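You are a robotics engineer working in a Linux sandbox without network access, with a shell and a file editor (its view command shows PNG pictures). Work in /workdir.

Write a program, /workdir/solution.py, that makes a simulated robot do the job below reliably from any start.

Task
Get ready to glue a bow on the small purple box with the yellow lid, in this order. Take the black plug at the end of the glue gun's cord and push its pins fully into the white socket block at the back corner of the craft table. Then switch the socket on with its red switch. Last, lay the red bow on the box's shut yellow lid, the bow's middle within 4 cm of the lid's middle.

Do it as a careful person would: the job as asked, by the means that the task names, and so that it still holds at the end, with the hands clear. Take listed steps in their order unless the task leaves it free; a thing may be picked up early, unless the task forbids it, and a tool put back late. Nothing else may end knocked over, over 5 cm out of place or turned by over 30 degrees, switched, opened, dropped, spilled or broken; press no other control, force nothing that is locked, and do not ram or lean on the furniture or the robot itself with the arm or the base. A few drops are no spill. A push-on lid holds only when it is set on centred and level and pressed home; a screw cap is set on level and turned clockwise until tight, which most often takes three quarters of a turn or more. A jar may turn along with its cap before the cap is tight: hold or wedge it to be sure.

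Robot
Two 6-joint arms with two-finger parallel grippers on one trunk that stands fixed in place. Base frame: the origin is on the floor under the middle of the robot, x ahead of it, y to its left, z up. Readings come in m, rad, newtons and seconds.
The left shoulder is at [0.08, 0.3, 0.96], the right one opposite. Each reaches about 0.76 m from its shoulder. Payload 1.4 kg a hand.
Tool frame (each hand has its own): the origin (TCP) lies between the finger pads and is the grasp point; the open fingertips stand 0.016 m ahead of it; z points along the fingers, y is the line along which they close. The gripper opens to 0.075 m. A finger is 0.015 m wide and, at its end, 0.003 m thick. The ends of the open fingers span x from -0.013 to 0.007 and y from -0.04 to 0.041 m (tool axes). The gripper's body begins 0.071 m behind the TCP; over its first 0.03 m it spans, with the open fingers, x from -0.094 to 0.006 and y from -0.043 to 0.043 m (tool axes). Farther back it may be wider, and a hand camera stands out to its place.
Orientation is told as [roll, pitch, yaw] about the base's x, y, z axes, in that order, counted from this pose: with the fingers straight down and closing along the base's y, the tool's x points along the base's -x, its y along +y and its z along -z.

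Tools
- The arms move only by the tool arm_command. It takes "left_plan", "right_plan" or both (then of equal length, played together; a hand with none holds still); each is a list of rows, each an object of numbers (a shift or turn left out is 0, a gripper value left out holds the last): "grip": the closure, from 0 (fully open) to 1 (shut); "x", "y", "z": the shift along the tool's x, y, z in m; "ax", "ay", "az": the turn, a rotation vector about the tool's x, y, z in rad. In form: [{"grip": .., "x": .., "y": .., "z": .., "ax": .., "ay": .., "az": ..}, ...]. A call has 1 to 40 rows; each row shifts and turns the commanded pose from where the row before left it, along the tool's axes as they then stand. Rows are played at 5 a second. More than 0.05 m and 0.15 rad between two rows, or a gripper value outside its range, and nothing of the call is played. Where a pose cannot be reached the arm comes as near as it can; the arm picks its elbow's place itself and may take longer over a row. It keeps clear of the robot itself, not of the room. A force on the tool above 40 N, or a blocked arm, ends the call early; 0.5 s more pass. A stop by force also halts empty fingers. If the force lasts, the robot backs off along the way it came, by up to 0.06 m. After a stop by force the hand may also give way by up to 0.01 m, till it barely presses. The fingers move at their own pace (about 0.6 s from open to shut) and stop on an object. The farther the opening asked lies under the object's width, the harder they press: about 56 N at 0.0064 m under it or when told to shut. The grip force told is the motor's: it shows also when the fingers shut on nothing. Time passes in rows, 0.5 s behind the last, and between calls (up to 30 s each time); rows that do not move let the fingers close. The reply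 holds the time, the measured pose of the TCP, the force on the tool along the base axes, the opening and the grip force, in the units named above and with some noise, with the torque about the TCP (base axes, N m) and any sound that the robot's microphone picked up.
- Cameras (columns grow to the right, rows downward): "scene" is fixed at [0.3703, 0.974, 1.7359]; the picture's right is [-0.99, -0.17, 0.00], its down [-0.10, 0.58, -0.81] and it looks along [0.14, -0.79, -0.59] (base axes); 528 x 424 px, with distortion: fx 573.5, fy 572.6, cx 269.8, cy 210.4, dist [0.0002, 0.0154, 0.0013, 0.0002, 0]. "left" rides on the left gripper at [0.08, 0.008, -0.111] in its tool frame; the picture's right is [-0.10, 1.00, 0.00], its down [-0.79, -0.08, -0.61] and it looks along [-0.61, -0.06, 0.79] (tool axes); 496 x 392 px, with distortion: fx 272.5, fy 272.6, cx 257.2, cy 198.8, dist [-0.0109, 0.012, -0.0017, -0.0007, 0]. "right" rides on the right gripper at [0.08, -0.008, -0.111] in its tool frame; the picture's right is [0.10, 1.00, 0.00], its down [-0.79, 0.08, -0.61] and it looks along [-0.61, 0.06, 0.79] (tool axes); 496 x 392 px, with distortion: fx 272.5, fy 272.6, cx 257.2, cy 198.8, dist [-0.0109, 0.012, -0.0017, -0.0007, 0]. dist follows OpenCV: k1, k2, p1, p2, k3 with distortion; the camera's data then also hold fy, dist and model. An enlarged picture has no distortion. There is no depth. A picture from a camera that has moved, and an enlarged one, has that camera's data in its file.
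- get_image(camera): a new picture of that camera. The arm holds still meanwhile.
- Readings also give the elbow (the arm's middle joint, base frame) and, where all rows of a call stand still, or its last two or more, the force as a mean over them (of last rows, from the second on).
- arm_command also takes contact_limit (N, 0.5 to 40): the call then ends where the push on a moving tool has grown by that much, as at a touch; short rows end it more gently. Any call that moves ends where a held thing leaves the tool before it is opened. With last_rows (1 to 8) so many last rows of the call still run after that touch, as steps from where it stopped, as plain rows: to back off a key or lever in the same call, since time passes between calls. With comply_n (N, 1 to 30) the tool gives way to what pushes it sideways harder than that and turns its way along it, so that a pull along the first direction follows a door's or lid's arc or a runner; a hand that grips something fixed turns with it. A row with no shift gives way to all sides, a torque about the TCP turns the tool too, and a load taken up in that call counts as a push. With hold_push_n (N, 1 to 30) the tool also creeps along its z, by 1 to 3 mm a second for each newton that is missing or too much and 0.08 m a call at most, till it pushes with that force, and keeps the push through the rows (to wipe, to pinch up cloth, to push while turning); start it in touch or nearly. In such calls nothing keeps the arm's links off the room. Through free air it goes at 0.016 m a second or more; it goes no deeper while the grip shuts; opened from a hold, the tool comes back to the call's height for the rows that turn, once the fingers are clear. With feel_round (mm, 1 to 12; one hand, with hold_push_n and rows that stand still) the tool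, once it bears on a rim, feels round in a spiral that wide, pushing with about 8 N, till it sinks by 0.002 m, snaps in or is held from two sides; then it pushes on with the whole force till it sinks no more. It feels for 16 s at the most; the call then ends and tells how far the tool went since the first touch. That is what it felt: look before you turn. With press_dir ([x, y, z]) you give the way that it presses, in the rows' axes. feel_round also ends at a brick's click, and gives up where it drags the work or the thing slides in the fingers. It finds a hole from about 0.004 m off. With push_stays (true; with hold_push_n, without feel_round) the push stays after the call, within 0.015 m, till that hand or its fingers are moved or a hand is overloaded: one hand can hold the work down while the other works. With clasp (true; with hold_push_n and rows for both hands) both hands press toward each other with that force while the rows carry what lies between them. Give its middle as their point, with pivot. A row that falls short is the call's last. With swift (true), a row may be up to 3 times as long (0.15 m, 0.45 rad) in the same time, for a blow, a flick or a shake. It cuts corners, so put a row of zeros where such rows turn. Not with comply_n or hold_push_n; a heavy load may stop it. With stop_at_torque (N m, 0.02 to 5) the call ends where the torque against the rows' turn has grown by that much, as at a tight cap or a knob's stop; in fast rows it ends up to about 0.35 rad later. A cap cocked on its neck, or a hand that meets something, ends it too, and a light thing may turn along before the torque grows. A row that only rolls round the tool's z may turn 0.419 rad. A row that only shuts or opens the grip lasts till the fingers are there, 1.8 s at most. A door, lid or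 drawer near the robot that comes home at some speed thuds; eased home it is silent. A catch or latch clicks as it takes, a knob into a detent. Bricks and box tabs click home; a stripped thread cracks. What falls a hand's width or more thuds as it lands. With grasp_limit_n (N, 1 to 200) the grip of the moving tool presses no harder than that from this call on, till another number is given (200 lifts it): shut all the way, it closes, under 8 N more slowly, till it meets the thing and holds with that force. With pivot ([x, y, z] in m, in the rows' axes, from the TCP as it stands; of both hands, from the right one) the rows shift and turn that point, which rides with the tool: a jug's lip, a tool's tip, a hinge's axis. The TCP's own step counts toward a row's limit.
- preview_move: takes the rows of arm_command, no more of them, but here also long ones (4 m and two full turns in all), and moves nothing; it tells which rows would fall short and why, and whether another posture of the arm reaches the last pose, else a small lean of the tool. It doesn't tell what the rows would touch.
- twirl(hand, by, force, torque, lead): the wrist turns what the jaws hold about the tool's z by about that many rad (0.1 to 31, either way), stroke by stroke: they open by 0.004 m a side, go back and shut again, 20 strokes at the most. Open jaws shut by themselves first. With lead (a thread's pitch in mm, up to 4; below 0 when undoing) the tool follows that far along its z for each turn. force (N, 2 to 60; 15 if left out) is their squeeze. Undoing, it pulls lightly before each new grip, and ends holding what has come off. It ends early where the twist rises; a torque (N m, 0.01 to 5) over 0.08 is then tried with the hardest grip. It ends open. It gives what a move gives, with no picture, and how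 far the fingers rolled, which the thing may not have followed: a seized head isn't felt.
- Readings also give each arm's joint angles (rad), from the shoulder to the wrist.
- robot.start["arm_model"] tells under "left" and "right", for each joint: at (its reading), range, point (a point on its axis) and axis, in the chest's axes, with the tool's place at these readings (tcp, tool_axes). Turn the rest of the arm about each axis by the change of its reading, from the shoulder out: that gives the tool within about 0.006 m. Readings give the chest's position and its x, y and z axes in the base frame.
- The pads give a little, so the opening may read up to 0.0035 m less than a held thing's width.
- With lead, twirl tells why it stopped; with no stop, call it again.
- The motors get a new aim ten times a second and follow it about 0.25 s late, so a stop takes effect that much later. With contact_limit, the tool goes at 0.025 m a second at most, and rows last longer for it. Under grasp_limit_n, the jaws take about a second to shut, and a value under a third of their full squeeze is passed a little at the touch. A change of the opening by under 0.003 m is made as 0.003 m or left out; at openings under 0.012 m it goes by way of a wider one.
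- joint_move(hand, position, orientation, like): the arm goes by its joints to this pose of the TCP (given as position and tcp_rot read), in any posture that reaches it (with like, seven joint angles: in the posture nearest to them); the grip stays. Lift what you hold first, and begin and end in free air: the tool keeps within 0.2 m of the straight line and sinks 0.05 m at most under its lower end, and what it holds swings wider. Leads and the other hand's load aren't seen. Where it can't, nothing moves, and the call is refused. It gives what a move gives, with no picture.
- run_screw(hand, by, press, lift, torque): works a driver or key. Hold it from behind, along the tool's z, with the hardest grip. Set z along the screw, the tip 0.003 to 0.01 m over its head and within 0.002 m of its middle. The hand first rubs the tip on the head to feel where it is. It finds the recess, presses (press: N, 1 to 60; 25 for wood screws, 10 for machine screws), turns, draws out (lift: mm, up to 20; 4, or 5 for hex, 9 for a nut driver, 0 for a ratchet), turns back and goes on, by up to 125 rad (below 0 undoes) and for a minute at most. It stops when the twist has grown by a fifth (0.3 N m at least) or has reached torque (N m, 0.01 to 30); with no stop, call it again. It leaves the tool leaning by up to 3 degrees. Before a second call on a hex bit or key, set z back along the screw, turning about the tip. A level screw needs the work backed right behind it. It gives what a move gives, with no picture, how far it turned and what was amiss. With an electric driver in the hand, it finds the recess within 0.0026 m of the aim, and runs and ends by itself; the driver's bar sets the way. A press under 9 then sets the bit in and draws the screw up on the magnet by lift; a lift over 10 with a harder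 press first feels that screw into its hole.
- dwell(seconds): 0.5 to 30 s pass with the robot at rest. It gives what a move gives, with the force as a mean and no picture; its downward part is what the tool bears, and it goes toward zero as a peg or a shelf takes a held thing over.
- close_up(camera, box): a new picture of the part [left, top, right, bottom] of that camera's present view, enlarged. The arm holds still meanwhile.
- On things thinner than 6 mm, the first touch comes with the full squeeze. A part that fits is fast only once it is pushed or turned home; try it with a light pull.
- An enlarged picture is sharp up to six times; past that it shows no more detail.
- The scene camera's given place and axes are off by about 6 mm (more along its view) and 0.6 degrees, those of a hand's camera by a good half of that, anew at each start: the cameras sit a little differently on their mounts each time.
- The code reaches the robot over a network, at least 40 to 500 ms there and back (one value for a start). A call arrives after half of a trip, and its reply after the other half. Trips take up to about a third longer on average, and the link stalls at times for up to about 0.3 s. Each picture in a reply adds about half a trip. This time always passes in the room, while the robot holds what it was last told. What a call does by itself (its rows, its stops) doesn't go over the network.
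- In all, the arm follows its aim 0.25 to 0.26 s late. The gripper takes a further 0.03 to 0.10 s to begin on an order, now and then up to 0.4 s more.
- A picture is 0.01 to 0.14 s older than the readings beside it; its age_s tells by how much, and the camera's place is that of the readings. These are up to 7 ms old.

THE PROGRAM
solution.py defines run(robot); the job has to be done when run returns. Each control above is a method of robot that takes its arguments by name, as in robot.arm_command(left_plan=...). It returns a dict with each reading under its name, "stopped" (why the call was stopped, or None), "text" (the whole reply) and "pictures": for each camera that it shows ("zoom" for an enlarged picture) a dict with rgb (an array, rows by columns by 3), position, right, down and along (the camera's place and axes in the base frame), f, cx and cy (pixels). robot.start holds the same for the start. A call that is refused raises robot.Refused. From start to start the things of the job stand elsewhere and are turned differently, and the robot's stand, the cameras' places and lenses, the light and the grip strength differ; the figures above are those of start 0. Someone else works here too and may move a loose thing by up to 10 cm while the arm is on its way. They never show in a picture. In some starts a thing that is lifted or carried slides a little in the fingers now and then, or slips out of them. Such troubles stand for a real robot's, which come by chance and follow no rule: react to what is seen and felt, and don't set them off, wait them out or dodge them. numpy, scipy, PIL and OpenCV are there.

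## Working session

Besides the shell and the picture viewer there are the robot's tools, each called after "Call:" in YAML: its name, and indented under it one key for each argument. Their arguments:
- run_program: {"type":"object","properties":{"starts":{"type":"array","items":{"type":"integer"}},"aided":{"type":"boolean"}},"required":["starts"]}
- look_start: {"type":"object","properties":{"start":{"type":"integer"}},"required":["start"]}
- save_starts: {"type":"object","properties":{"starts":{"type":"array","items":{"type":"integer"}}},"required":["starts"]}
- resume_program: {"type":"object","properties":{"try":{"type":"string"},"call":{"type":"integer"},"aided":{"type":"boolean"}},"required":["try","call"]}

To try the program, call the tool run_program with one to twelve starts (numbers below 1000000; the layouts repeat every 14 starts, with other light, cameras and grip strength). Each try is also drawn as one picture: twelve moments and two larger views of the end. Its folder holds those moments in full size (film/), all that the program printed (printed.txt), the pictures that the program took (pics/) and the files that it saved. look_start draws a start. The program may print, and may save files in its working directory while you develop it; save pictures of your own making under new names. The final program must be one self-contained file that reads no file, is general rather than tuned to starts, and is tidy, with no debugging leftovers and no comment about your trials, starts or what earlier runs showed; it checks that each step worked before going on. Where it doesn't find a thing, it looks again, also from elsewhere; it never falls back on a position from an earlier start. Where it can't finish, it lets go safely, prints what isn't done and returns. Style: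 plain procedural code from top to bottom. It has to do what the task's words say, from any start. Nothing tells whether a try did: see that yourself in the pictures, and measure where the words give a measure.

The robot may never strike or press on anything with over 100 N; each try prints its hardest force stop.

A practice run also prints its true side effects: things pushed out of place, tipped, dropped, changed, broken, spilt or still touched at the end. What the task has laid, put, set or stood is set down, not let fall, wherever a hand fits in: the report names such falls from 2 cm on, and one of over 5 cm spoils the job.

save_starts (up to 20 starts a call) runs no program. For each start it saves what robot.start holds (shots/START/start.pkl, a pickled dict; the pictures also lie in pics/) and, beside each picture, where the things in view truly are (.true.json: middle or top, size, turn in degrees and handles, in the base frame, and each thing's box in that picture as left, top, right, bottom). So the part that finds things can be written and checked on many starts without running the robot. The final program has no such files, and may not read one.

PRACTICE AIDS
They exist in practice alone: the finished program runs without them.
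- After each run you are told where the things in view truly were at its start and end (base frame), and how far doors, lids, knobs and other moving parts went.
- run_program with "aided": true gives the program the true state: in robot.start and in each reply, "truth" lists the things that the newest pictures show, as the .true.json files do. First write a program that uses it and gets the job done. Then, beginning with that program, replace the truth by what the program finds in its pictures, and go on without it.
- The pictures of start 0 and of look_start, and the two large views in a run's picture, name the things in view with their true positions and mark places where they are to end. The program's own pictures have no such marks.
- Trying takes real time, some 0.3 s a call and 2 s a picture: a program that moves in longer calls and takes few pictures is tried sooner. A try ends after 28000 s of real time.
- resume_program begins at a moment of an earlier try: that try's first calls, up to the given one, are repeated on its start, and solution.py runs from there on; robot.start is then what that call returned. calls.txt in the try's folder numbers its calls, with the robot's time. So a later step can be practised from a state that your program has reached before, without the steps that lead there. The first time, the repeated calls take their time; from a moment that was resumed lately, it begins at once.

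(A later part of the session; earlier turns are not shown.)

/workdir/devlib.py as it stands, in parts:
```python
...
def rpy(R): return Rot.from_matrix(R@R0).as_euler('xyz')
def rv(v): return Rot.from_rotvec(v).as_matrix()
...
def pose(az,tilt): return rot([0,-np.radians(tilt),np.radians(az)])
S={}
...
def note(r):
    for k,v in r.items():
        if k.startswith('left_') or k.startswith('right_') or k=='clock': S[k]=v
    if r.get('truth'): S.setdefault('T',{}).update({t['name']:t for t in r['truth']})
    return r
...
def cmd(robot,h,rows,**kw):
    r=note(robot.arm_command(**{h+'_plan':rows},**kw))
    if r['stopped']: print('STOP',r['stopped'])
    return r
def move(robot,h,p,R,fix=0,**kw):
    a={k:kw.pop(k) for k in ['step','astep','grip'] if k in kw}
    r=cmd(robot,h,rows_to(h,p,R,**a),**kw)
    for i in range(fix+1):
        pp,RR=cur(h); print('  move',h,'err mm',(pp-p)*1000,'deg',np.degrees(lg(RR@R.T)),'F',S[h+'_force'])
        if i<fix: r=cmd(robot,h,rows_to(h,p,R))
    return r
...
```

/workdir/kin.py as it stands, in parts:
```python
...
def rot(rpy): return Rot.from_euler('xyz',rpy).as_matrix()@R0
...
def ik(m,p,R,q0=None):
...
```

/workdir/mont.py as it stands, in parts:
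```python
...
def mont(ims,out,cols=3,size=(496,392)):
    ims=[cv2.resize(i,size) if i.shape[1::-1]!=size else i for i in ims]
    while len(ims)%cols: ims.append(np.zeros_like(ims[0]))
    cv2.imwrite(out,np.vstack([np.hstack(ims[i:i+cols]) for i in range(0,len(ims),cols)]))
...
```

View /workdir/pics/b.png

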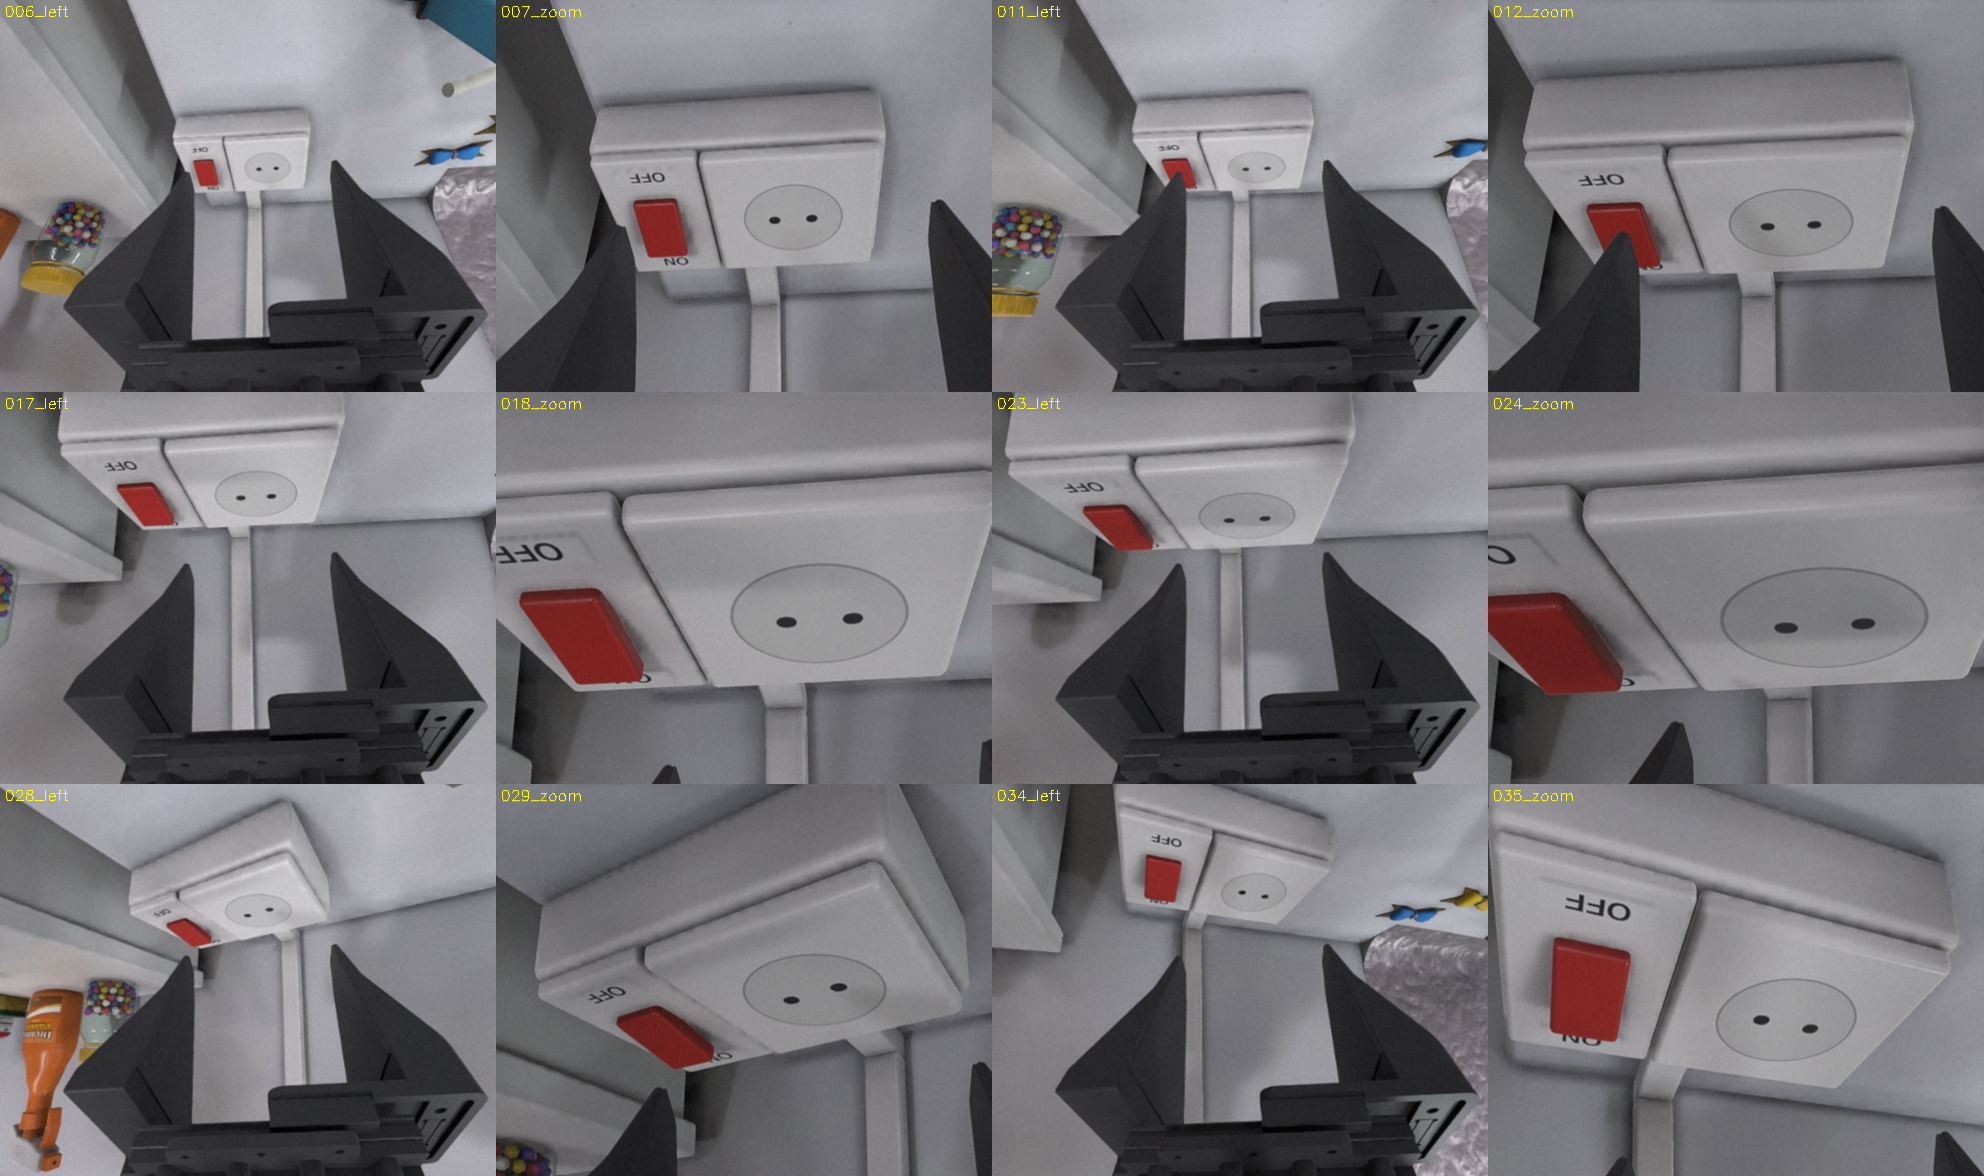

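View /workdir/pics/a.png

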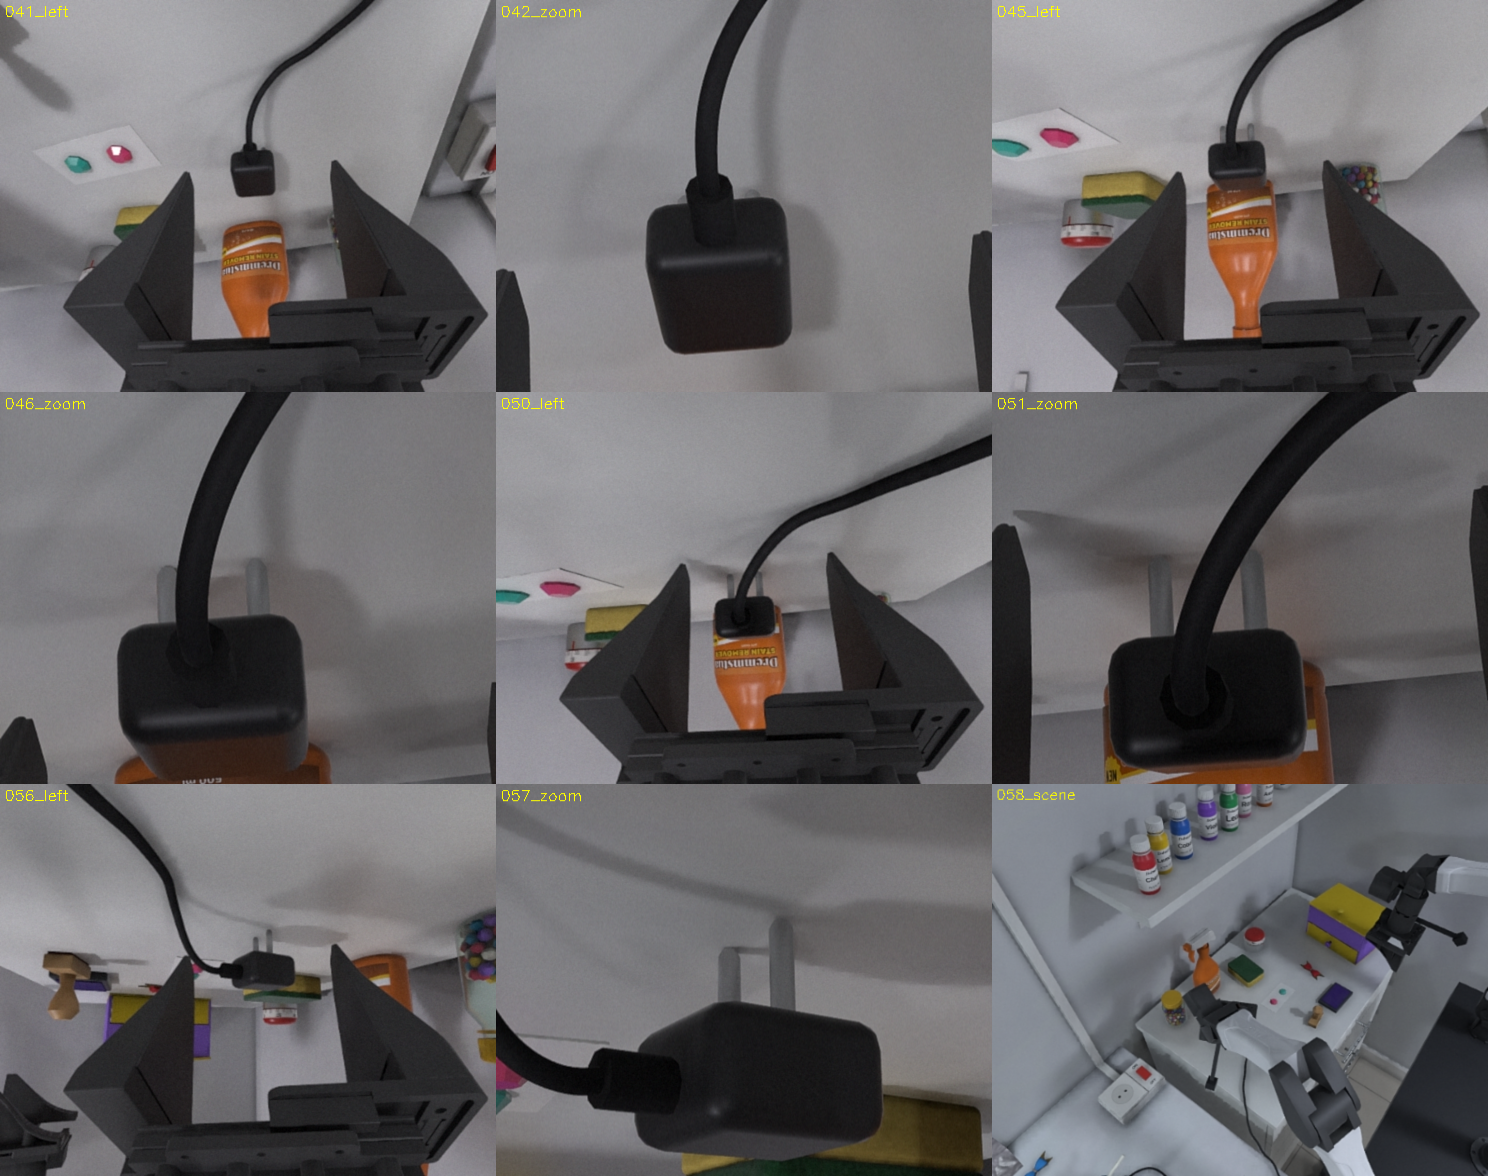

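```bash
cd /workdir; cat > an1.py <<'E'
from devlib import *
import json
def loadpic(f):
    p=json.load(open(f+'.json')); p={k:(np.array(v) if isinstance(v,list) else v) for k,v in p.items()}
    p['rgb']=cv2.imread(f+'.png')[:,:,::-1].copy(); return p
def rect(p,c,half,res,z):
    g=np.arange(-half,half,res); X,Y=np.meshgrid(c[0]-g,c[1]-g,indexing='ij')
    W=np.stack([X,Y,np.full_like(X,z)],-1)-p['position']; zz=W@p['along']
    return cv2.remap(p['rgb'],(p['cx']+p['f']*(W@p['right'])/zz).astype('f4'),(p['cy']+p['f']*(W@p['down'])/zz).astype('f4'),cv2.INTER_CUBIC)
if __name__=='__main__':
    p=loadpic('runs/003_start14/pics/006_zoom')
    ims=[rect(p,[0.68,0.33],0.1,0.00025,0.802)]
    L=pickle.load(open('runs/004_start14/log.pkl','rb'))
    ims.append(rect(L[11]['pic'],[0.68,0.33],0.1,0.00025,0.802))
    o=np.hstack(ims)[:,:,::-1].copy()
    for k in range(2):
        cv2.drawMarker(o,(800*k+320,400),(0,255,0))
    cv2.imwrite('pics/a.png',o)
E
python3 an1.py
```

```text
(no output)
```

View /workdir/pics/a.png

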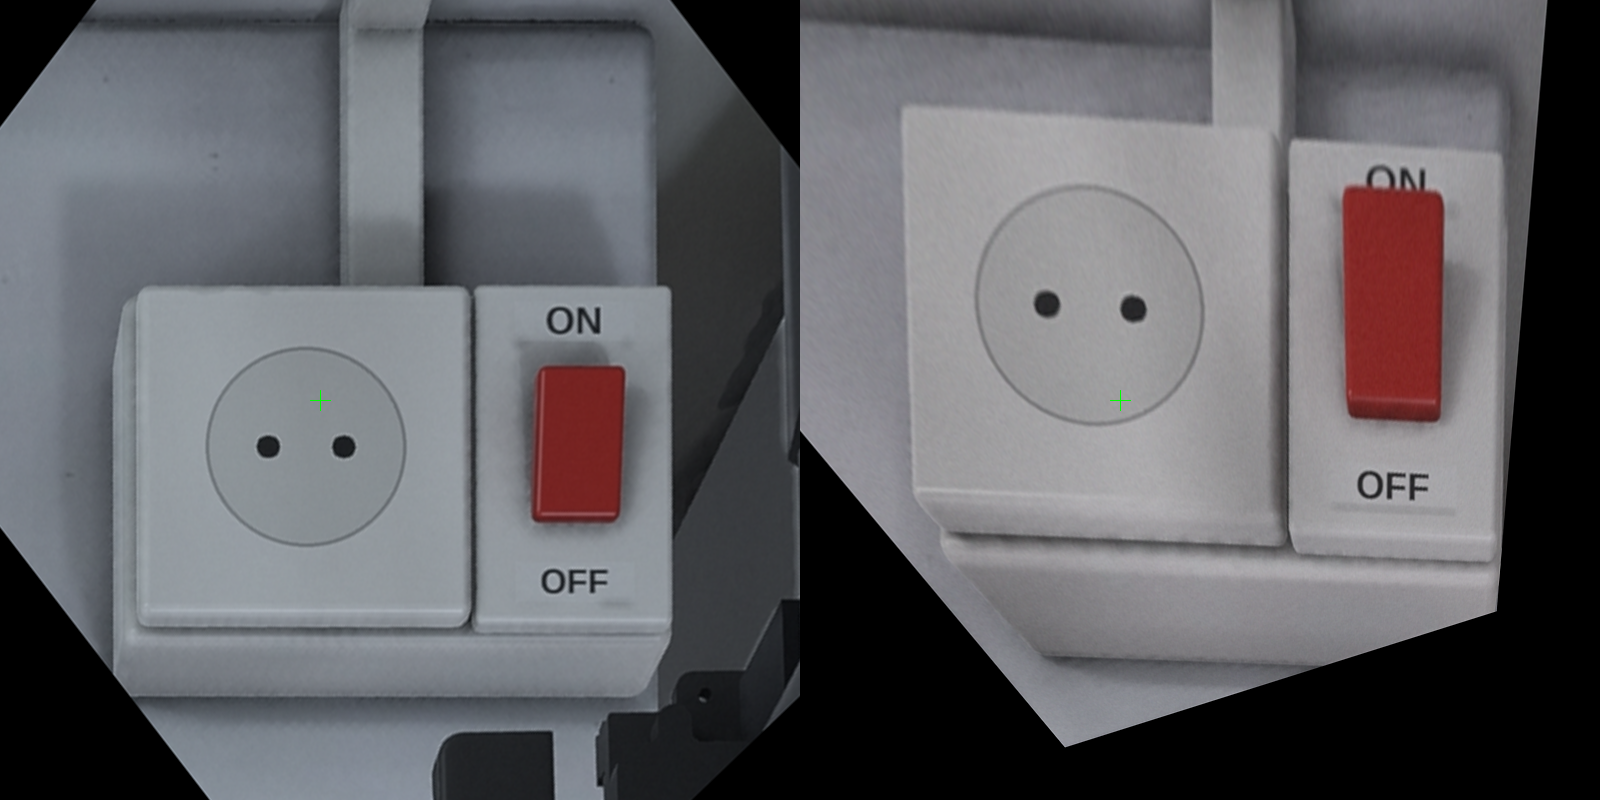

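```bash
cd /workdir; cat > an2.py <<'E'
from an1 import *
from scipy.optimize import least_squares
from scipy.ndimage import map_coordinates, gaussian_filter
def norm(p):
    rgb=p['rgb']
    if 'dist' in p:
        K=np.array([[p['f'],0,p['cx']],[0,p['fy'],p['cy']],[0,0,1]]); K2=K.copy(); K2[1,1]=p['f']
        rgb=cv2.undistort(rgb,K,np.array(p['dist'],float),None,K2)
    A=np.array([p['right'],p['down'],p['along']],float); u,_,vt=np.linalg.svd(A)
    return dict(rgb=rgb,R=u@vt,t=np.array(p['position'],float),f=p['f'],c=np.array([p['cx'],p['cy']]))
def pj(v,X):
    d=(np.asarray(X)-v['t'])@v['R'].T
    return v['c']+v['f']*d[...,:2]/d[...,2:]
def bk(v,u,z):
    u=np.asarray(u,float); d=np.concatenate([(u-v['c'])/v['f'],np.ones(u.shape[:-1]+(1,))],-1)@v['R']
    return v['t']+d*((z-v['t'][2])/d[...,2:])
def samp(g,u): return map_coordinates(g,[u[...,1],u[...,0]],order=1,mode='nearest')
def holes(v,K):
    g=cv2.cvtColor(v['rgb'],cv2.COLOR_RGB2GRAY).astype('f4')
    bg=cv2.medianBlur(g.astype('u1'),61).astype('f4')
    n,lab,st,cen=cv2.connectedComponentsWithStats((g<0.55*bg).astype('u1'))
    C=[]
    for i in range(1,n):
        if st[i,4]<8: continue
        ys,xs=np.nonzero(lab==i); W=bk(v,np.c_[xs,ys],K[2]); e=np.sqrt(np.linalg.eigvalsh(np.cov(W[:,:2].T)))*4
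        if 0.0035<e[0] and e[1]<0.011:
            m=cv2.dilate((lab==i).astype('u1'),np.ones((5,5)))>0
            rim=(cv2.dilate(m.astype('u1'),np.ones((3,3)))>0)&~m
            w=np.clip(np.median(g[rim])-g,0,np.median(g[rim])-np.percentile(g[lab==i],50))*m; yy,xx=np.indices(g.shape)
            C.append(np.array([(w*xx).sum(),(w*yy).sum()])/w.sum())
    best=None
    for a in C:
        for b in C:
            d=bk(v,a,K[2])-bk(v,b,K[2]); m=(bk(v,a,K[2])+bk(v,b,K[2]))/2
            if 0.014<d[1]<0.026 and abs(d[0])<0.005:
                s=np.linalg.norm(m-K)
                if best is None or s<best[0]: best=(s,a,b)
    return np.array(best[1:])
def fitsock(v,K,RR=0.02475):
    g=gaussian_filter(cv2.cvtColor(v['rgb'],cv2.COLOR_RGB2GRAY).astype('f4'),0.8)
    H=holes(v,K); HP=K+np.array([[0,0.0095,0],[0,-0.0095,0]])
    def mk(x): return dict(v,R=v['R']@rv(x[:3]).T,t=v['t']+x[3:6])
    x=least_squares(lambda x:np.r_[(pj(mk(x),HP)-H).ravel(),x[:3]/0.05,x[3:]/0.02],np.zeros(6)).x
    a=np.arange(0,360,4)*np.pi/180; D=np.c_[np.cos(a),np.sin(a),0*a]
    for w in [0.005,0.002,0.001]:
        r=RR+np.linspace(-w,w,81); U=pj(mk(x),K+D[:,None]*r[None,:,None])
        pr=samp(g,U); o=0.0012
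        side=np.minimum(samp(g,pj(mk(x),K+D[:,None]*(r+o)[None,:,None])),samp(g,pj(mk(x),K+D[:,None]*(r-o)[None,:,None])))
        k=np.argmax(side-pr,1); Ui=U[np.arange(len(a)),k]
        def res(x):
            vv=mk(x); W=bk(vv,Ui,K[2])-K; W=K+W*RR/np.linalg.norm(W,axis=1)[:,None]
            P=pj(vv,W); T=pj(vv,W+np.cross([0,0,1],W-K)*0.01)-P; T/=np.linalg.norm(T,axis=1)[:,None]
            e=P-Ui
            return np.r_[e[:,0]*T[:,1]-e[:,1]*T[:,0],3*(pj(vv,HP)-H).ravel(),x[:3]/0.2,x[3:]/0.1]
        s=least_squares(res,x,loss='soft_l1',f_scale=0.5); x=s.x
    return mk(x),x,np.sqrt(np.mean(s.fun[:90]**2)),s.fun[90:94]/3
if __name__=='__main__':
    import sys
    L=pickle.load(open(sys.argv[1]+'/log.pkl','rb'))
    for e in L:
        if e['tag']!='sockz': continue
        K=np.array(e['S']['T']['table socket']['centre'])+[0,0,0.011]
        v=norm(e['pic'])
        for RR in [0.02475]:
            try: w,x,rms,hr=fitsock(v,K,RR)
            except Exception as ex: print('fail',ex); continue
            p=np.array(e['S']['left_position']); pt=w['t']+rv(x[:3])@(p-v['t'])
            print(np.round(p,3),np.round(np.degrees(e['S']['left_tcp_rot'])),'rot',np.round(np.degrees(x[:3]),2),'cam',np.round(x[3:]*1000,1),'tcp',np.round((pt-p)*1000,1),round(rms,2),np.round(hr,2))
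E
python3 an2.py runs/004_start14
```

```text
[0.562 0.35  0.924] [  0. -21.  -0.] rot [-1.8   2.34  1.24] cam [-0.7 -2.6 -1.4] tcp [-3.7 -2.7 -5.7] 0.14 [-0.11 -0.04  0.16 -0.05]
[0.598 0.349 0.875] [ -0. -29.   0.] rot [-2.    2.44  0.91] cam [ 0.4 -0.  -4.2] tcp [-2.1 -0.2 -9.2] 0.19 [-0.07 -0.07  0.15 -0.08]
[0.66  0.349 0.871] [ -0. -43.   0.] rot [-2.15  2.68  0.59] cam [ 1.2  1.2 -4.9] tcp [ -0.1   1.4 -10.8] 0.18 [-0.01 -0.05 -0.03 -0.04]
[0.68  0.35  0.847] [ -0. -43.   0.] rot [-2.07  2.73  0.7 ] cam [ 1.3 -0.2 -4.9] tcp [ -0.    0.3 -10.9] 0.2 [ 0.05 -0.09 -0.05 -0.07]
[0.63  0.38  0.876] [  0. -40. -25.] rot [-2.52  2.9   0.77] cam [-0.9 -3.9 -6.4] tcp [-1.8 -3.9 -9.4] 0.16 [-0.01 -0.02  0.04 -0.1 ]
[0.63  0.32  0.893] [  0. -40.  25.] rot [-1.46  2.22  0.82] cam [ 2.6  2.  -4.2] tcp [  0.5   2.8 -10.2] 0.15 [ 0.03 -0.14  0.11 -0.07]
```

```bash
cd /workdir; cat > body.py <<'E'
def run(robot):
    note(robot.start); T=S['T']
    note(robot.arm_command(left_plan=[{'z':-0.03}]*3,right_plan=[{'z':-0.03}]*3))
    p=np.array([0.66,0.35,0.87]); R=pose(0,43)
    move(robot,'left',p+[-0.05,0,0.03],R)
    r=note(robot.joint_move(hand='left',position=list(p),orientation=list(rpy(R))))
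    out=[]
    def step(d,w=(0,0,0),n=1,tag=''):
        nonlocal p,R
        d=np.array(d,float); w=np.array(w,float)
        rows=[]
        for i in range(n):
            rows.append(dict(zip(['x','y','z','ax','ay','az'],map(float,np.r_[R.T@d/n,R.T@w/n])))); R=rv(w/n)@R
        p=p+d
        r=cmd(robot,'left',rows)
        out.append((tag,p.copy(),R.copy(),r['left_position'],r['left_tcp_rot'],r['left_joint angles'],r['left_force'],r['clock']))
    for i in range(3): step([0,0,0],tag='0')
    for ax,s in [(2,0.003),(0,0.0015),(1,0.0015)]:
        e=np.eye(3)[ax]*s
        for k in [1]*6+[-1]*12+[1]*6: step(k*e,tag='xyz'[ax])
    for i in range(2): step([0,0,0],tag='0')
    r=note(robot.dwell(seconds=5)); step([0,0,0],tag='dwell')
    pickle.dump(out,open('id.pkl','wb'))
E
cat devlib.py body.py > solution.py
```

```text
(no output)
```

Call:
run_program:
  starts: [14]
  aided: true

```text
start 14: the program ran to its end; ended at 85 s after 82 calls; force stops 0; side effects: none; picture: runs/005_start14/film.png
truly, at the start (base frame, m): glue gun plug middle [0.576, 0.032, 0.841], turned -101.0 degrees; table socket middle [0.68, 0.35, 0.791], turned -90.0 degrees; socket switch middle [0.68, 0.282, 0.803], turned to -11.0 degrees (shut -11.0, open 11.0); bow middle [0.523, -0.25, 0.825], turned 162.0 degrees; keepsake box middle [0.516, -0.433, 0.882], turned 171.0 degrees; glue gun cord middle [0.324, 0.332, 0.78]; ink pad middle [0.415, -0.2, 0.827], turned -93.0 degrees; hot glue stick middle [0.54, 0.47, 0.867], slid to 0.0 (shut 0.0, open 0.049); rubber stamp middle [0.42, -0.1, 0.851], turned -82.0 degrees; keepsake box drawer middle [0.519, -0.415, 0.842], slid to 0.0 (shut 0.0, open 0.095); keepsake box lid middle [0.517, -0.429, 0.948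], turned to -0.0 degrees (shut 0.0, open 110.0); glue gun middle [0.54, 0.554, 0.815], turned 90.0 degrees; glue gun trigger middle [0.54, 0.547, 0.807], turned to -0.0 degrees (shut 0.0, open 24.0); top craft chest drawer middle [0.502, -0.18, 0.697], slid to 0.0 (shut 0.0, open 0.353); stick-on gem middle [0.545, -0.13, 0.825], turned -90.0 degrees; backing card middle [0.545, -0.107, 0.82], turned -90.0 degrees
truly, at the end (base frame, m): glue gun plug middle [0.576, 0.032, 0.841], turned -101.0 degrees; table socket middle [0.68, 0.35, 0.791], turned -90.0 degrees; socket switch middle [0.68, 0.282, 0.803], turned to -11.0 degrees (shut -11.0, open 11.0); bow middle [0.523, -0.25, 0.825], turned 162.0 degrees; keepsake box middle [0.516, -0.433, 0.882], turned 171.0 degrees; hot glue stick middle [0.54, 0.47, 0.867], slid to 0.0 (shut 0.0, open 0.049); ink pad middle [0.415, -0.2, 0.827], turned -93.0 degrees; glue gun middle [0.54, 0.554, 0.815], turned 90.0 degrees; bead jar middle [0.72, 0.12, 0.866], turned -90.0 degrees; glue gun trigger middle [0.54, 0.547, 0.807], turned to -0.0 degrees (shut 0.0, open 24.0); bead jar lid middle [0.72, 0.12, 0.909], turned -90.0 degrees; keepsake box lid middle [0.517, -0.429, 0.948], turned to -0.0 degrees (shut 0.0, open 110.0); bow middle [0.716, 0.58, 0.765], turned -81.0 degrees; rubber stamp middle [0.42, -0.1, 0.851], turned -82.0 degrees; keepsake box drawer middle [0.519, -0.415, 0.842], slid to 0.0 (shut 0.0, open 0.095); bow middle [0.671, 0.63, 0.765], turned -88.0 degrees
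truly, parts that move: socket switch turns from -11 (shut) to 11 (open) degrees: -11 at the start, -11 to -11 on the way, -11 at the end; hot glue stick slides from 0 (shut) to 49 (open) mm: 0 at the start, 0 to 0 on the way, 0 at the end; keepsake box drawer slides from 0 (shut) to 95 (open) mm: 0 at the start, 0 to 0 on the way, 0 at the end; keepsake box lid turns from 0 (shut) to 110 (open) degrees: -0 at the start, -0 to -0 on the way, -0 at the end; glue gun trigger turns from 0 (shut) to 24 (open) degrees: -0 at the start, -0 to -0 on the way, -0 at the end; top craft chest drawer slides from 0 (shut) to 353 (open) mm: 0 at the start, 0 to 0 on the way, 0 at the end
  move left err mm [ 3.6 -0.6 16.1] deg [ 0.0025 -1.6907  0.1719] F [-2.6, -0.3, 1.7]
```

```bash
cd /workdir; cat > an3.py <<'E'
from kin import *
np.set_printoptions(precision=1,suppress=True,linewidth=200,sign=' ')
out=pickle.load(open('runs/005_start14/id.pkl','rb'))
m=pickle.load(open('shots/14/start.pkl','rb'))['arm_model']['left']
for tag,p,R,pr,rr,q,F,t in out:
    qc,e,_=ik(m,p,R,q); qr,e,_=ik(m,np.array(pr),rot(rr),q)
    print(tag,(p-out[0][1])*1000,'got',(np.array(pr)-out[0][1])*1000,'lag mrad',(qr-qc)[J]*1000,'F',np.array(F))
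E
python3 an3.py
```

```text
0 [ 0.  0.  0.] got [ 1.1  1.1  8. ] lag mrad [ -2.5 -19.2  13.6 -14.8  -3.2  -0.4] F [-6.7 -1.  -0.2]
0 [ 0.  0.  0.] got [ 1.2  1.1  8. ] lag mrad [ -2.5 -18.7  12.8 -14.4  -3.1  -0.4] F [-7.5 -0.8  0.2]
0 [ 0.  0.  0.] got [ 1.2  1.   8. ] lag mrad [ -2.3 -18.8  12.9 -14.5  -3.   -0.3] F [-7.  -1.1  0.4]
z [ 0.  0.  3.] got [-0.1  0.8  8.4] lag mrad [ -2.5 -15.6  13.2  -9.8  -4.6  -1. ] F [-10.1  -0.8  -1.8]
z [ 0.  0.  6.] got [-0.6  1.2  9.7] lag mrad [ -3.  -12.9  13.   -8.4  -3.3  -0.2] F [-12.1  -1.2  -1.4]
z [ 0.  0.  9.] got [-0.4  0.7 11.3] lag mrad [ -2.  -10.9  15.1 -12.5  -2.6   0.6] F [-7.2 -0.3 -0.8]
z [  0.   0.  12.] got [-0.8  1.  13.4] lag mrad [ -2.5  -9.3  14.2 -10.2  -2.8  -0. ] F [-0.4  0.6 -0.1]
z [  0.   0.  15.] got [-1.3  1.2 12.8] lag mrad [ -3.3  -6.   21.  -17.2  -4.   -0.8] F [-10.1  -1.4  -1. ]
z [  0.   0.  18.] got [-1.1  0.3 15.7] lag mrad [ -1.4  -3.8  16.3 -12.8  -2.6   0.4] F [-5.1 -0.6 -0.6]
z [  0.   0.  15.] got [-1.   0.2 15.7] lag mrad [-0.9 -6.6  9.9 -4.7 -1.4  0.9] F [ 3.   0.8  0.4]
z [  0.   0.  12.] got [-0.1  0.7 16. ] lag mrad [-2.  -8.2  1.6  1.3 -3.1 -0.4] F [ 2.   0.9  0.4]
z [ 0.  0.  9.] got [  0.6   0.1  15.3] lag mrad [-0.6 -9.8 -3.1  4.5 -2.   0.1] F [ 2.6  0.7  2.3]
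z [ 0.  0.  6.] got [  1.    0.4  14.4] lag mrad [ -1.6 -13.1  -3.5   4.3  -3.9  -0.3] F [ 1.1  0.6  0.6]
z [ 0.  0.  3.] got [  1.5   0.5  12. ] lag mrad [ -1.1 -13.3  -4.4   3.2  -1.8   0.2] F [ 0.5 -0.2  2.4]
z [ 0.  0.  0.] got [ 0.   0.7  7.4] lag mrad [ -2.3 -15.5   3.8   1.4  -4.3  -1. ] F [-7.8 -0.3  0.4]
z [ 0.  0. -3.] got [ 1.5  0.4  6.6] lag mrad [ -0.9 -15.2  -2.8   2.5  -1.7   0.4] F [-2.2 -0.5  1.5]
z [ 0.  0. -6.] got [ 1.9  0.3  3.4] lag mrad [ -0.6 -11.8  -9.3   7.6  -1.4   0.5] F [-2.1 -0.9  2. ]
z [ 0.  0. -9.] got [ 1.3  0.7 -0.1] lag mrad [ -2.1 -12.3  -7.4   8.5  -4.2  -0.7] F [-2.2  0.9  2.3]
z [  0.   0. -12.] got [ 2.5  0.5 -1.4] lag mrad [ -0.9 -12.3 -12.2   9.   -1.7   0.4] F [-0.5  0.6  1.4]
z [  0.   0. -15.] got [ 1.9  1.  -3.8] lag mrad [ -2.  -15.8  -8.2   8.6  -2.5  -0.4] F [ 1.9  0.2  2.9]
z [  0.   0. -18.] got [ 2.6  1.1 -5.8] lag mrad [ -2.1 -15.6 -11.7   9.9  -2.7  -0.4] F [ 0.1  0.3  1.9]
z [  0.   0. -15.] got [ 2.6  1.  -5.7] lag mrad [ -1.9 -12.1  -6.2   0.9  -2.6  -0.2] F [-1.2  0.2  1.5]
z [  0.   0. -12.] got [ 2.3  0.6 -5.5] lag mrad [-1.2 -8.8 -2.  -4.7 -1.9  0.2] F [-3.4 -0.4  0.2]
z [ 0.  0. -9.] got [ 0.6  0.5 -6.6] lag mrad [-1.7 -6.3  6.3 -8.3 -3.8 -0.7] F [-2.3 -0.6 -0.3]
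z [ 0.  0. -6.] got [-0.8  0.3 -7.6] lag mrad [-1.2 -1.3  8.6 -6.7 -2.1 -0.2] F [-3.3  0.  -0.9]
z [ 0.  0. -3.] got [-1.5  0.4 -7.4] lag mrad [ -1.6   0.9  14.3 -11.5  -2.5   0.1] F [-6.5 -0.2 -1. ]
z [ 0.  0.  0.] got [-2.2  0.3 -6.5] lag mrad [ -1.4   3.   16.9 -12.2  -2.1  -0.1] F [-3.5 -0.1 -1.2]
x [ 1.5  0.   0. ] got [ 0.5  0.7 -1.4] lag mrad [ -1.6  -4.3  14.3 -11.5  -0.8   0.4] F [-4.3  0.1 -1.3]
x [ 3.  0.  0.] got [ 1.9  0.2  2. ] lag mrad [ -1.4 -12.5  18.3 -12.1  -3.4  -0.6] F [-5.7 -0.7 -0.7]
x [ 4.5  0.   0. ] got [ 4.   0.4  5. ] lag mrad [ -1.8 -17.7  18.9 -13.5  -4.1  -0.5] F [-11.8  -0.7   0.4]
x [ 6.  0.  0.] got [ 6.   0.5  5.4] lag mrad [ -1.3 -16.7  16.2 -12.9  -1.8  -0.1] F [-7.9 -1.2 -0.3]
x [ 7.5  0.   0. ] got [ 6.6  0.9  5.8] lag mrad [ -2.2 -21.5  23.3 -15.2  -2.5  -0.7] F [-10.1  -0.4  -0.1]
x [ 9.  0.  0.] got [ 8.1  0.5  5.7] lag mrad [ -1.4 -20.8  22.1 -13.7  -1.9  -0.2] F [-14.5  -1.2  -0.9]
x [ 7.5  0.   0. ] got [ 9.   0.8  6.8] lag mrad [ -1.6 -10.4  -1.   -2.   -2.   -0.3] F [-0.3 -0.3  0.3]
x [ 6.  0.  0.] got [ 7.3  0.8  3.9] lag mrad [-2.1 -3.2 -5.8  1.8 -4.  -1.1] F [ 2.4  0.9  1.4]
x [ 4.5  0.   0. ] got [ 3.7  0.2 -2.8] lag mrad [-1.   3.   3.3 -1.7 -2.   0.4] F [ 3.8  0.5  0.2]
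x [ 3.  0.  0.] got [ 2.1  0.3 -6. ] lag mrad [-1.1 11.  -1.6  1.2 -1.6 -0. ] F [ 6.3  0.8  0.7]
x [ 1.5  0.   0. ] got [ 0.4  0.  -9.2] lag mrad [-1.1 17.8 -3.6  1.6 -3.3 -0.3] F [10.   1.7 -1. ]
x [ 0.  0.  0.] got [-1.4  0.3 -9.2] lag mrad [-1.7 16.5 -1.1  0.5 -3.7 -0.8] F [ 4.3  0.4 -0.8]
x [-1.5  0.   0. ] got [-3.2  0.2 -9.7] lag mrad [-1.3 17.2 -1.4  1.9 -2.6  0.1] F [ 7.5  0.7 -0.2]
x [-3.  0.  0.] got [-4.4  0.1 -9.5] lag mrad [-1.1 18.4 -4.2  3.6 -2.5  0.3] F [12.5  1.5 -1.1]
x [-4.5  0.   0. ] got [ -6.2   0.2 -10.1] lag mrad [-1.3 17.7 -0.4  0.5 -2.6  0.1] F [ 7.6  1.5 -0.2]
x [-6.  0.  0.] got [ -7.8   0.2 -10.4] lag mrad [-1.4 17.6  1.1 -0.9 -2.6  0. ] F [ 2.4 -0.1 -1. ]
x [-7.5  0.   0. ] got [-9.4  0.  -9.1] lag mrad [-1.1 14.1  3.4 -1.7 -2.6  0.4] F [ 7.3  0.3  0.3]
x [-9.  0.  0.] got [-10.5  -0.3 -10. ] lag mrad [-0.2 18.3 -1.5  0.9 -1.2  1.7] F [ 9.7  1.2 -0.6]
x [-7.5  0.   0. ] got [-10.7  -1.3 -10.2] lag mrad [ 1.1 10.6 13.2 -6.1 -1.7  1.1] F [ 2.2  0.6 -1. ]
x [-6.  0.  0.] got [-7.4  0.1 -5.2] lag mrad [-0.9  4.7  9.2 -7.2 -1.8  0.4] F [-8.1 -0.9 -1. ]
x [-4.5  0.   0. ] got [-5.  -0.4 -0.7] lag mrad [-0.  -2.7  8.6 -7.2 -2.1  0.1] F [-2.1 -0.4 -1.2]
x [-3.  0.  0.] got [-3.7 -0.1  1.7] lag mrad [-0.7 -9.3 12.9 -8.9 -2.9 -0.2] F [-7.  -0.8 -1.7]
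x [-1.5  0.   0. ] got [-1.5  0.3  5.1] lag mrad [ -1.5 -13.4   9.4  -6.2  -3.8  -0.4] F [-7.1 -0.2 -0.3]
x [ 0.  0.  0.] got [ 0.1  0.2  5.5] lag mrad [ -0.7 -15.3  12.3  -9.5  -1.4   0.3] F [-6.2 -1.5 -0.3]
y [ 0.   1.5  0. ] got [ 0.4  1.4  5.7] lag mrad [ -0.4 -14.1   9.4  -7.7  -1.8   2. ] F [-8.1 -0.4 -0.3]
y [ 0.  3.  0.] got [ 0.3  2.4  5.3] lag mrad [  0.5 -14.5  11.7  -9.7  -1.2   2.7] F [-0.1  1.2  0.5]
y [ 0.   4.5  0. ] got [ 0.2  2.9  5. ] lag mrad [  2.6 -15.2  14.3 -11.7   0.9   4.9] F [-6.  -0.1 -0.8]
y [ 0.  6.  0.] got [ 0.9  4.2  5.1] lag mrad [  3.7 -12.4   8.7  -9.2   3.6   5.8] F [-0.6 -0.5 -0.4]
y [ 0.   7.5  0. ] got [ 0.7  5.6  5.2] lag mrad [  4.2 -13.6  10.6 -10.    5.3   7.6] F [-4.  -1.6 -0.4]
y [ 0.  9.  0.] got [ 0.7  7.5  5. ] lag mrad [  4.  -13.4  11.1 -10.8   7.2   7.5] F [-3.2 -0.8  0.6]
y [ 0.   7.5  0. ] got [ 0.7  7.1  4.9] lag mrad [  1.9 -12.7  10.2 -10.5   5.8   6. ] F [-4.5 -1.   0.3]
y [ 0.  6.  0.] got [ 0.8  5.9  4.8] lag mrad [  1.3 -10.2   5.   -5.7   4.8   4.6] F [-8.7 -0.6 -1.1]
y [ 0.   4.5  0. ] got [ 0.8  5.1  5.3] lag mrad [ -0.4 -11.9   7.   -7.9   2.1   2.1] F [-2.  -0.9  0.8]
y [ 0.  3.  0.] got [ 0.8  4.2  4.9] lag mrad [ -1.6 -11.2   7.4  -8.8   1.4   1.2] F [-4.7 -0.1  0.6]
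y [ 0.   1.5  0. ] got [ 1.   3.3  5.2] lag mrad [ -3.  -10.2   4.2  -6.6  -1.   -1.3] F [-3.9 -0.6 -0.3]
y [ 0.  0.  0.] got [ 1.3  1.4  5.3] lag mrad [-2.5 -9.   1.6 -5.1 -2.  -2.4] F [ 0.1  0.3  1.5]
y [ 0.  -1.5  0. ] got [ 1.2  0.6  5.2] lag mrad [-4.1 -8.9  1.9 -5.2 -4.5 -5.1] F [ 2.6  1.3  1.6]
y [ 0. -3.  0.] got [ 1.3 -0.3  5. ] lag mrad [-5.1 -6.4 -3.  -0.9 -4.2 -5.2] F [ 1.9  0.8  1.2]
y [ 0.  -4.5  0. ] got [ 1.5 -2.1  4.7] lag mrad [-4.4 -5.3 -3.7 -1.3 -3.8 -4.8] F [-0.3  0.   0.5]
y [ 0. -6.  0.] got [ 0.5 -4.4  3.3] lag mrad [-3.5 -5.6  0.3 -0.9 -4.1 -3.6] F [ 3.5  1.   1. ]
y [ 0.  -7.5  0. ] got [ 0.7 -5.8  3.3] lag mrad [-3.8 -4.6 -1.6 -0.1 -5.  -4.6] F [ 6.6  1.6  0.9]
y [ 0. -9.  0.] got [ 0.6 -7.1  2.8] lag mrad [-4.1 -3.7 -1.7  0.2 -5.2 -4.9] F [-0.2  0.5 -0.5]
y [ 0.  -7.5  0. ] got [ 0.4 -6.3  2.4] lag mrad [-2.7 -4.5  1.5 -2.2 -3.5 -3.1] F [ 6.   0.7  0.2]
y [ 0. -6.  0.] got [ 0.3 -6.1  2.1] lag mrad [-0.2 -5.2  4.  -4.2 -1.9 -1.3] F [-0.1  0.1 -0.6]
y [ 0.  -4.5  0. ] got [ 0.1 -5.5  2.3] lag mrad [ 1.5 -6.8  6.  -4.7 -0.7 -0.1] F [ 6.1  0.   1. ]
y [ 0. -3.  0.] got [ 0.1 -4.4  2.1] lag mrad [ 2.6 -6.8  7.  -5.7  1.4  2.2] F [ 3.3  0.3  0.7]
y [ 0.  -1.5  0. ] got [-0.1 -3.8  1.9] lag mrad [ 4.6 -8.1 10.1 -7.8  4.1  5.1] F [-0.7 -0.2  0.7]
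y [ 0.  0.  0.] got [-0.2 -1.7  1.9] lag mrad [ 3.7 -8.4 10.7 -8.1  4.9  6. ] F [-2.4 -0.9  0.5]
0 [ 0.  0.  0.] got [-0.2 -1.7  1.9] lag mrad [ 3.7 -8.4 10.7 -8.1  4.9  6. ] F [-1.6 -0.2  0.4]
0 [ 0.  0.  0.] got [-0.2 -1.6  1.9] lag mrad [ 3.5 -8.4 10.6 -8.1  4.7  5.8] F [-2.  -0.6 -1.3]
dwell [ 0.  0.  0.] got [-0.2 -1.3  1.9] lag mrad [ 2.9 -8.2 10.4 -7.9  4.4  5.4] F [-2.1 -1.5  0.6]
```

```bash
cd /workdir; cat > an4.py <<'E'
from an2 import *
def outline(v,c,A,half,r,n=120):
    """silhouette points of rounded box (plug frame) + image normals"""
    cam=A.T@(v['t']-c); d=-cam/np.linalg.norm(cam)
    e1=np.cross(d,[0.3,0.5,0.81]); e1/=np.linalg.norm(e1); e2=np.cross(d,e1)
    ph=np.linspace(0,2*np.pi,361)[:-1]; m=np.cos(ph)[:,None]*e1+np.sin(ph)[:,None]*e2
    N=m.copy(); h=np.array(half)-r
    for i in range(6):
        s=np.abs(N)@h+r; al=np.clip(s/np.linalg.norm(cam),0,0.9)
        N=m*np.sqrt(1-al**2)[:,None]-d*al[:,None]
    X=np.sign(N)*h+r*N
    X=np.vstack([X,X[:1]]); N=np.vstack([N,N[:1]])
    U=pj(v,c+X@A.T); L=np.r_[0,np.cumsum(np.linalg.norm(np.diff(U,axis=0),axis=1))]
    t=(np.arange(n)+0.5)*L[-1]/n
    X=np.stack([np.interp(t,L,X[:,k]) for k in range(3)],1); N=np.stack([np.interp(t,L,N[:,k]) for k in range(3)],1)
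    n2=((N@A.T)@v['R'].T)[:,:2]; n2/=np.linalg.norm(n2,axis=1)[:,None]
    return X,n2
def edges(v,g,c,A,half,r,w):
    X,n=outline(v,c,A,half,r); U=pj(v,c+X@A.T); sc=v['f']/np.linalg.norm(c-v['t'])
    s=np.arange(-w*sc-3,w*sc+3.01,0.5); P=samp(g,U[:,None]+s[None,:,None]*n[:,None])
    G=(P[:,6:]-P[:,:-6]); G=np.where(P[:,:-6]<70,G,0); k=np.argmax(G,1); i=np.arange(len(k))
    ok=(G[i,k]>25)&(k>0)&(k<G.shape[1]-1); k=np.clip(k,1,G.shape[1]-2)
    a,b,cc=G[i,k-1],G[i,k],G[i,k+1]; off=np.clip(0.5*(a-cc)/(a-2*b+cc-1e-9),-1,1)
    E=U+(s[3:-3][k]+off*0.5)[:,None]*n
    return X[ok],n[ok],E[ok]
def fitplug(v,c,A,half=(0.018,0.02,0.012),r=0.005):
    g=gaussian_filter(cv2.cvtColor(v['rgb'],cv2.COLOR_RGB2GRAY).astype('f4'),0.8)
    c0,A0=c,A; x=np.zeros(6)
    for w in [0.012,0.008,0.004,0.002,0.001,0.001]:
        X,n,E=edges(v,g,c,A,half,r,w)
        def res(x): return np.r_[((pj(v,c0+x[:3]+X@(rv(x[3:])@A0).T)-E)*n).sum(1),x[:3]/0.02,x[3:]/0.1*(w/0.001)]
        s=least_squares(res,x,loss='cauchy',f_scale=max(0.5,w*600)); x=s.x; c=c0+x[:3]; A=rv(x[3:])@A0
    return c,A,x,np.median(np.abs(s.fun[:-6])),len(X),E
if __name__=='__main__':
    L=pickle.load(open('runs/004_start14/log.pkl','rb')); ims=[]
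    for e in L:
        if e['tag']!='plugz': continue
        v=norm(e['pic']); p=np.array(e['S']['left_position'])
        D=rv(np.radians([-2.1,2.6,0.8])); v=dict(v,R=v['R']@D.T,t=p+[0,0,-0.01]+D@(v['t']-p))
        c=np.array([0.576,0.032,0.851]); A=rv([0,0,np.radians(-101)])
        for r in [0.004,0.005,0.006,0.007]:
            c2,A2,x,med,n,E=fitplug(v,c,A,r=r)
            print(r,np.round(x[:3]*1000,1),np.round(np.degrees(x[3:]),1),round(med,2),n)
            if r==0.005:
                im=v['rgb'][:,:,::-1].copy(); im=cv2.convertScaleAbs(im,alpha=1.6)
                X,_=outline(v,c2,A2,(0.018,0.02,0.012),r)
                for u in pj(v,c2+X@A2.T): cv2.circle(im,tuple(np.int32(u*8)),8,(0,255,0),-1,16,3)
                for sx in(-1,1):
                    for z in (-0.012,-0.031): cv2.circle(im,tuple(np.int32(pj(v,c2+A2@[sx*0.0095,0,z])*8)),16,(0,0,255),-1,16,3)
                for a in (-0.02,-0.032): cv2.circle(im,tuple(np.int32(pj(v,c2+A2@[0,a,0])*8)),16,(255,0,255),-1,16,3)
                ims.append(im)
    from mont import mont; mont(ims,'pics/a.png',4)
E
python3 an4.py
```

```text
0.004 [  6.3 -11.8  -4.7] [-2.   4.  -0.2] 0.21 110
0.005 [  5.3 -11.6  -3.9] [-2.4  2.  -0.1] 0.2 110
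0.006 [  3.9 -11.2  -2.8] [-2.6 -0.4  0.1] 0.08 110
0.007 [  2.5 -10.8  -1.6] [-3.  -3.4  0.3] 0.18 109
0.004 [ 1.  -9.4  1.9] [-2.   1.6  0.3] 0.23 79
0.005 [ 2.  -9.5  1.5] [-1.4 -0.2  2.3] 0.29 78
0.006 [-0.7 -8.8  2.3] [-1.8 -0.2  1.5] 0.18 77
0.007 [-2.3 -8.7  2.8] [-2.6 -0.8  0.3] 0.29 77
0.004 [-1.8 -5.7  5.1] [ -3.9 -10.5   1.8] 0.37 68
0.005 [ 2.6 -6.7  1. ] [-1.7  2.9  1.8] 0.37 98
0.006 [ 0.9 -6.3  1.8] [-2.4 -0.2  0.9] 0.27 81
0.007 [-0.7 -5.9  1.2] [-2.   2.8  1.2] 0.5 97
0.004 [  6.7 -13.2  -1. ] [-2.8 -0.7  0.4] 0.42 88
0.005 [  5.3 -10.   -0.5] [-2.6 -0.6  0.2] 0.31 88
0.006 [ 3.4 -5.8  0.3] [-2.1 -0.7  0.5] 0.2 88
0.007 [ 1.8 -2.   1. ] [-1.7 -0.7  0.7] 0.18 87
```

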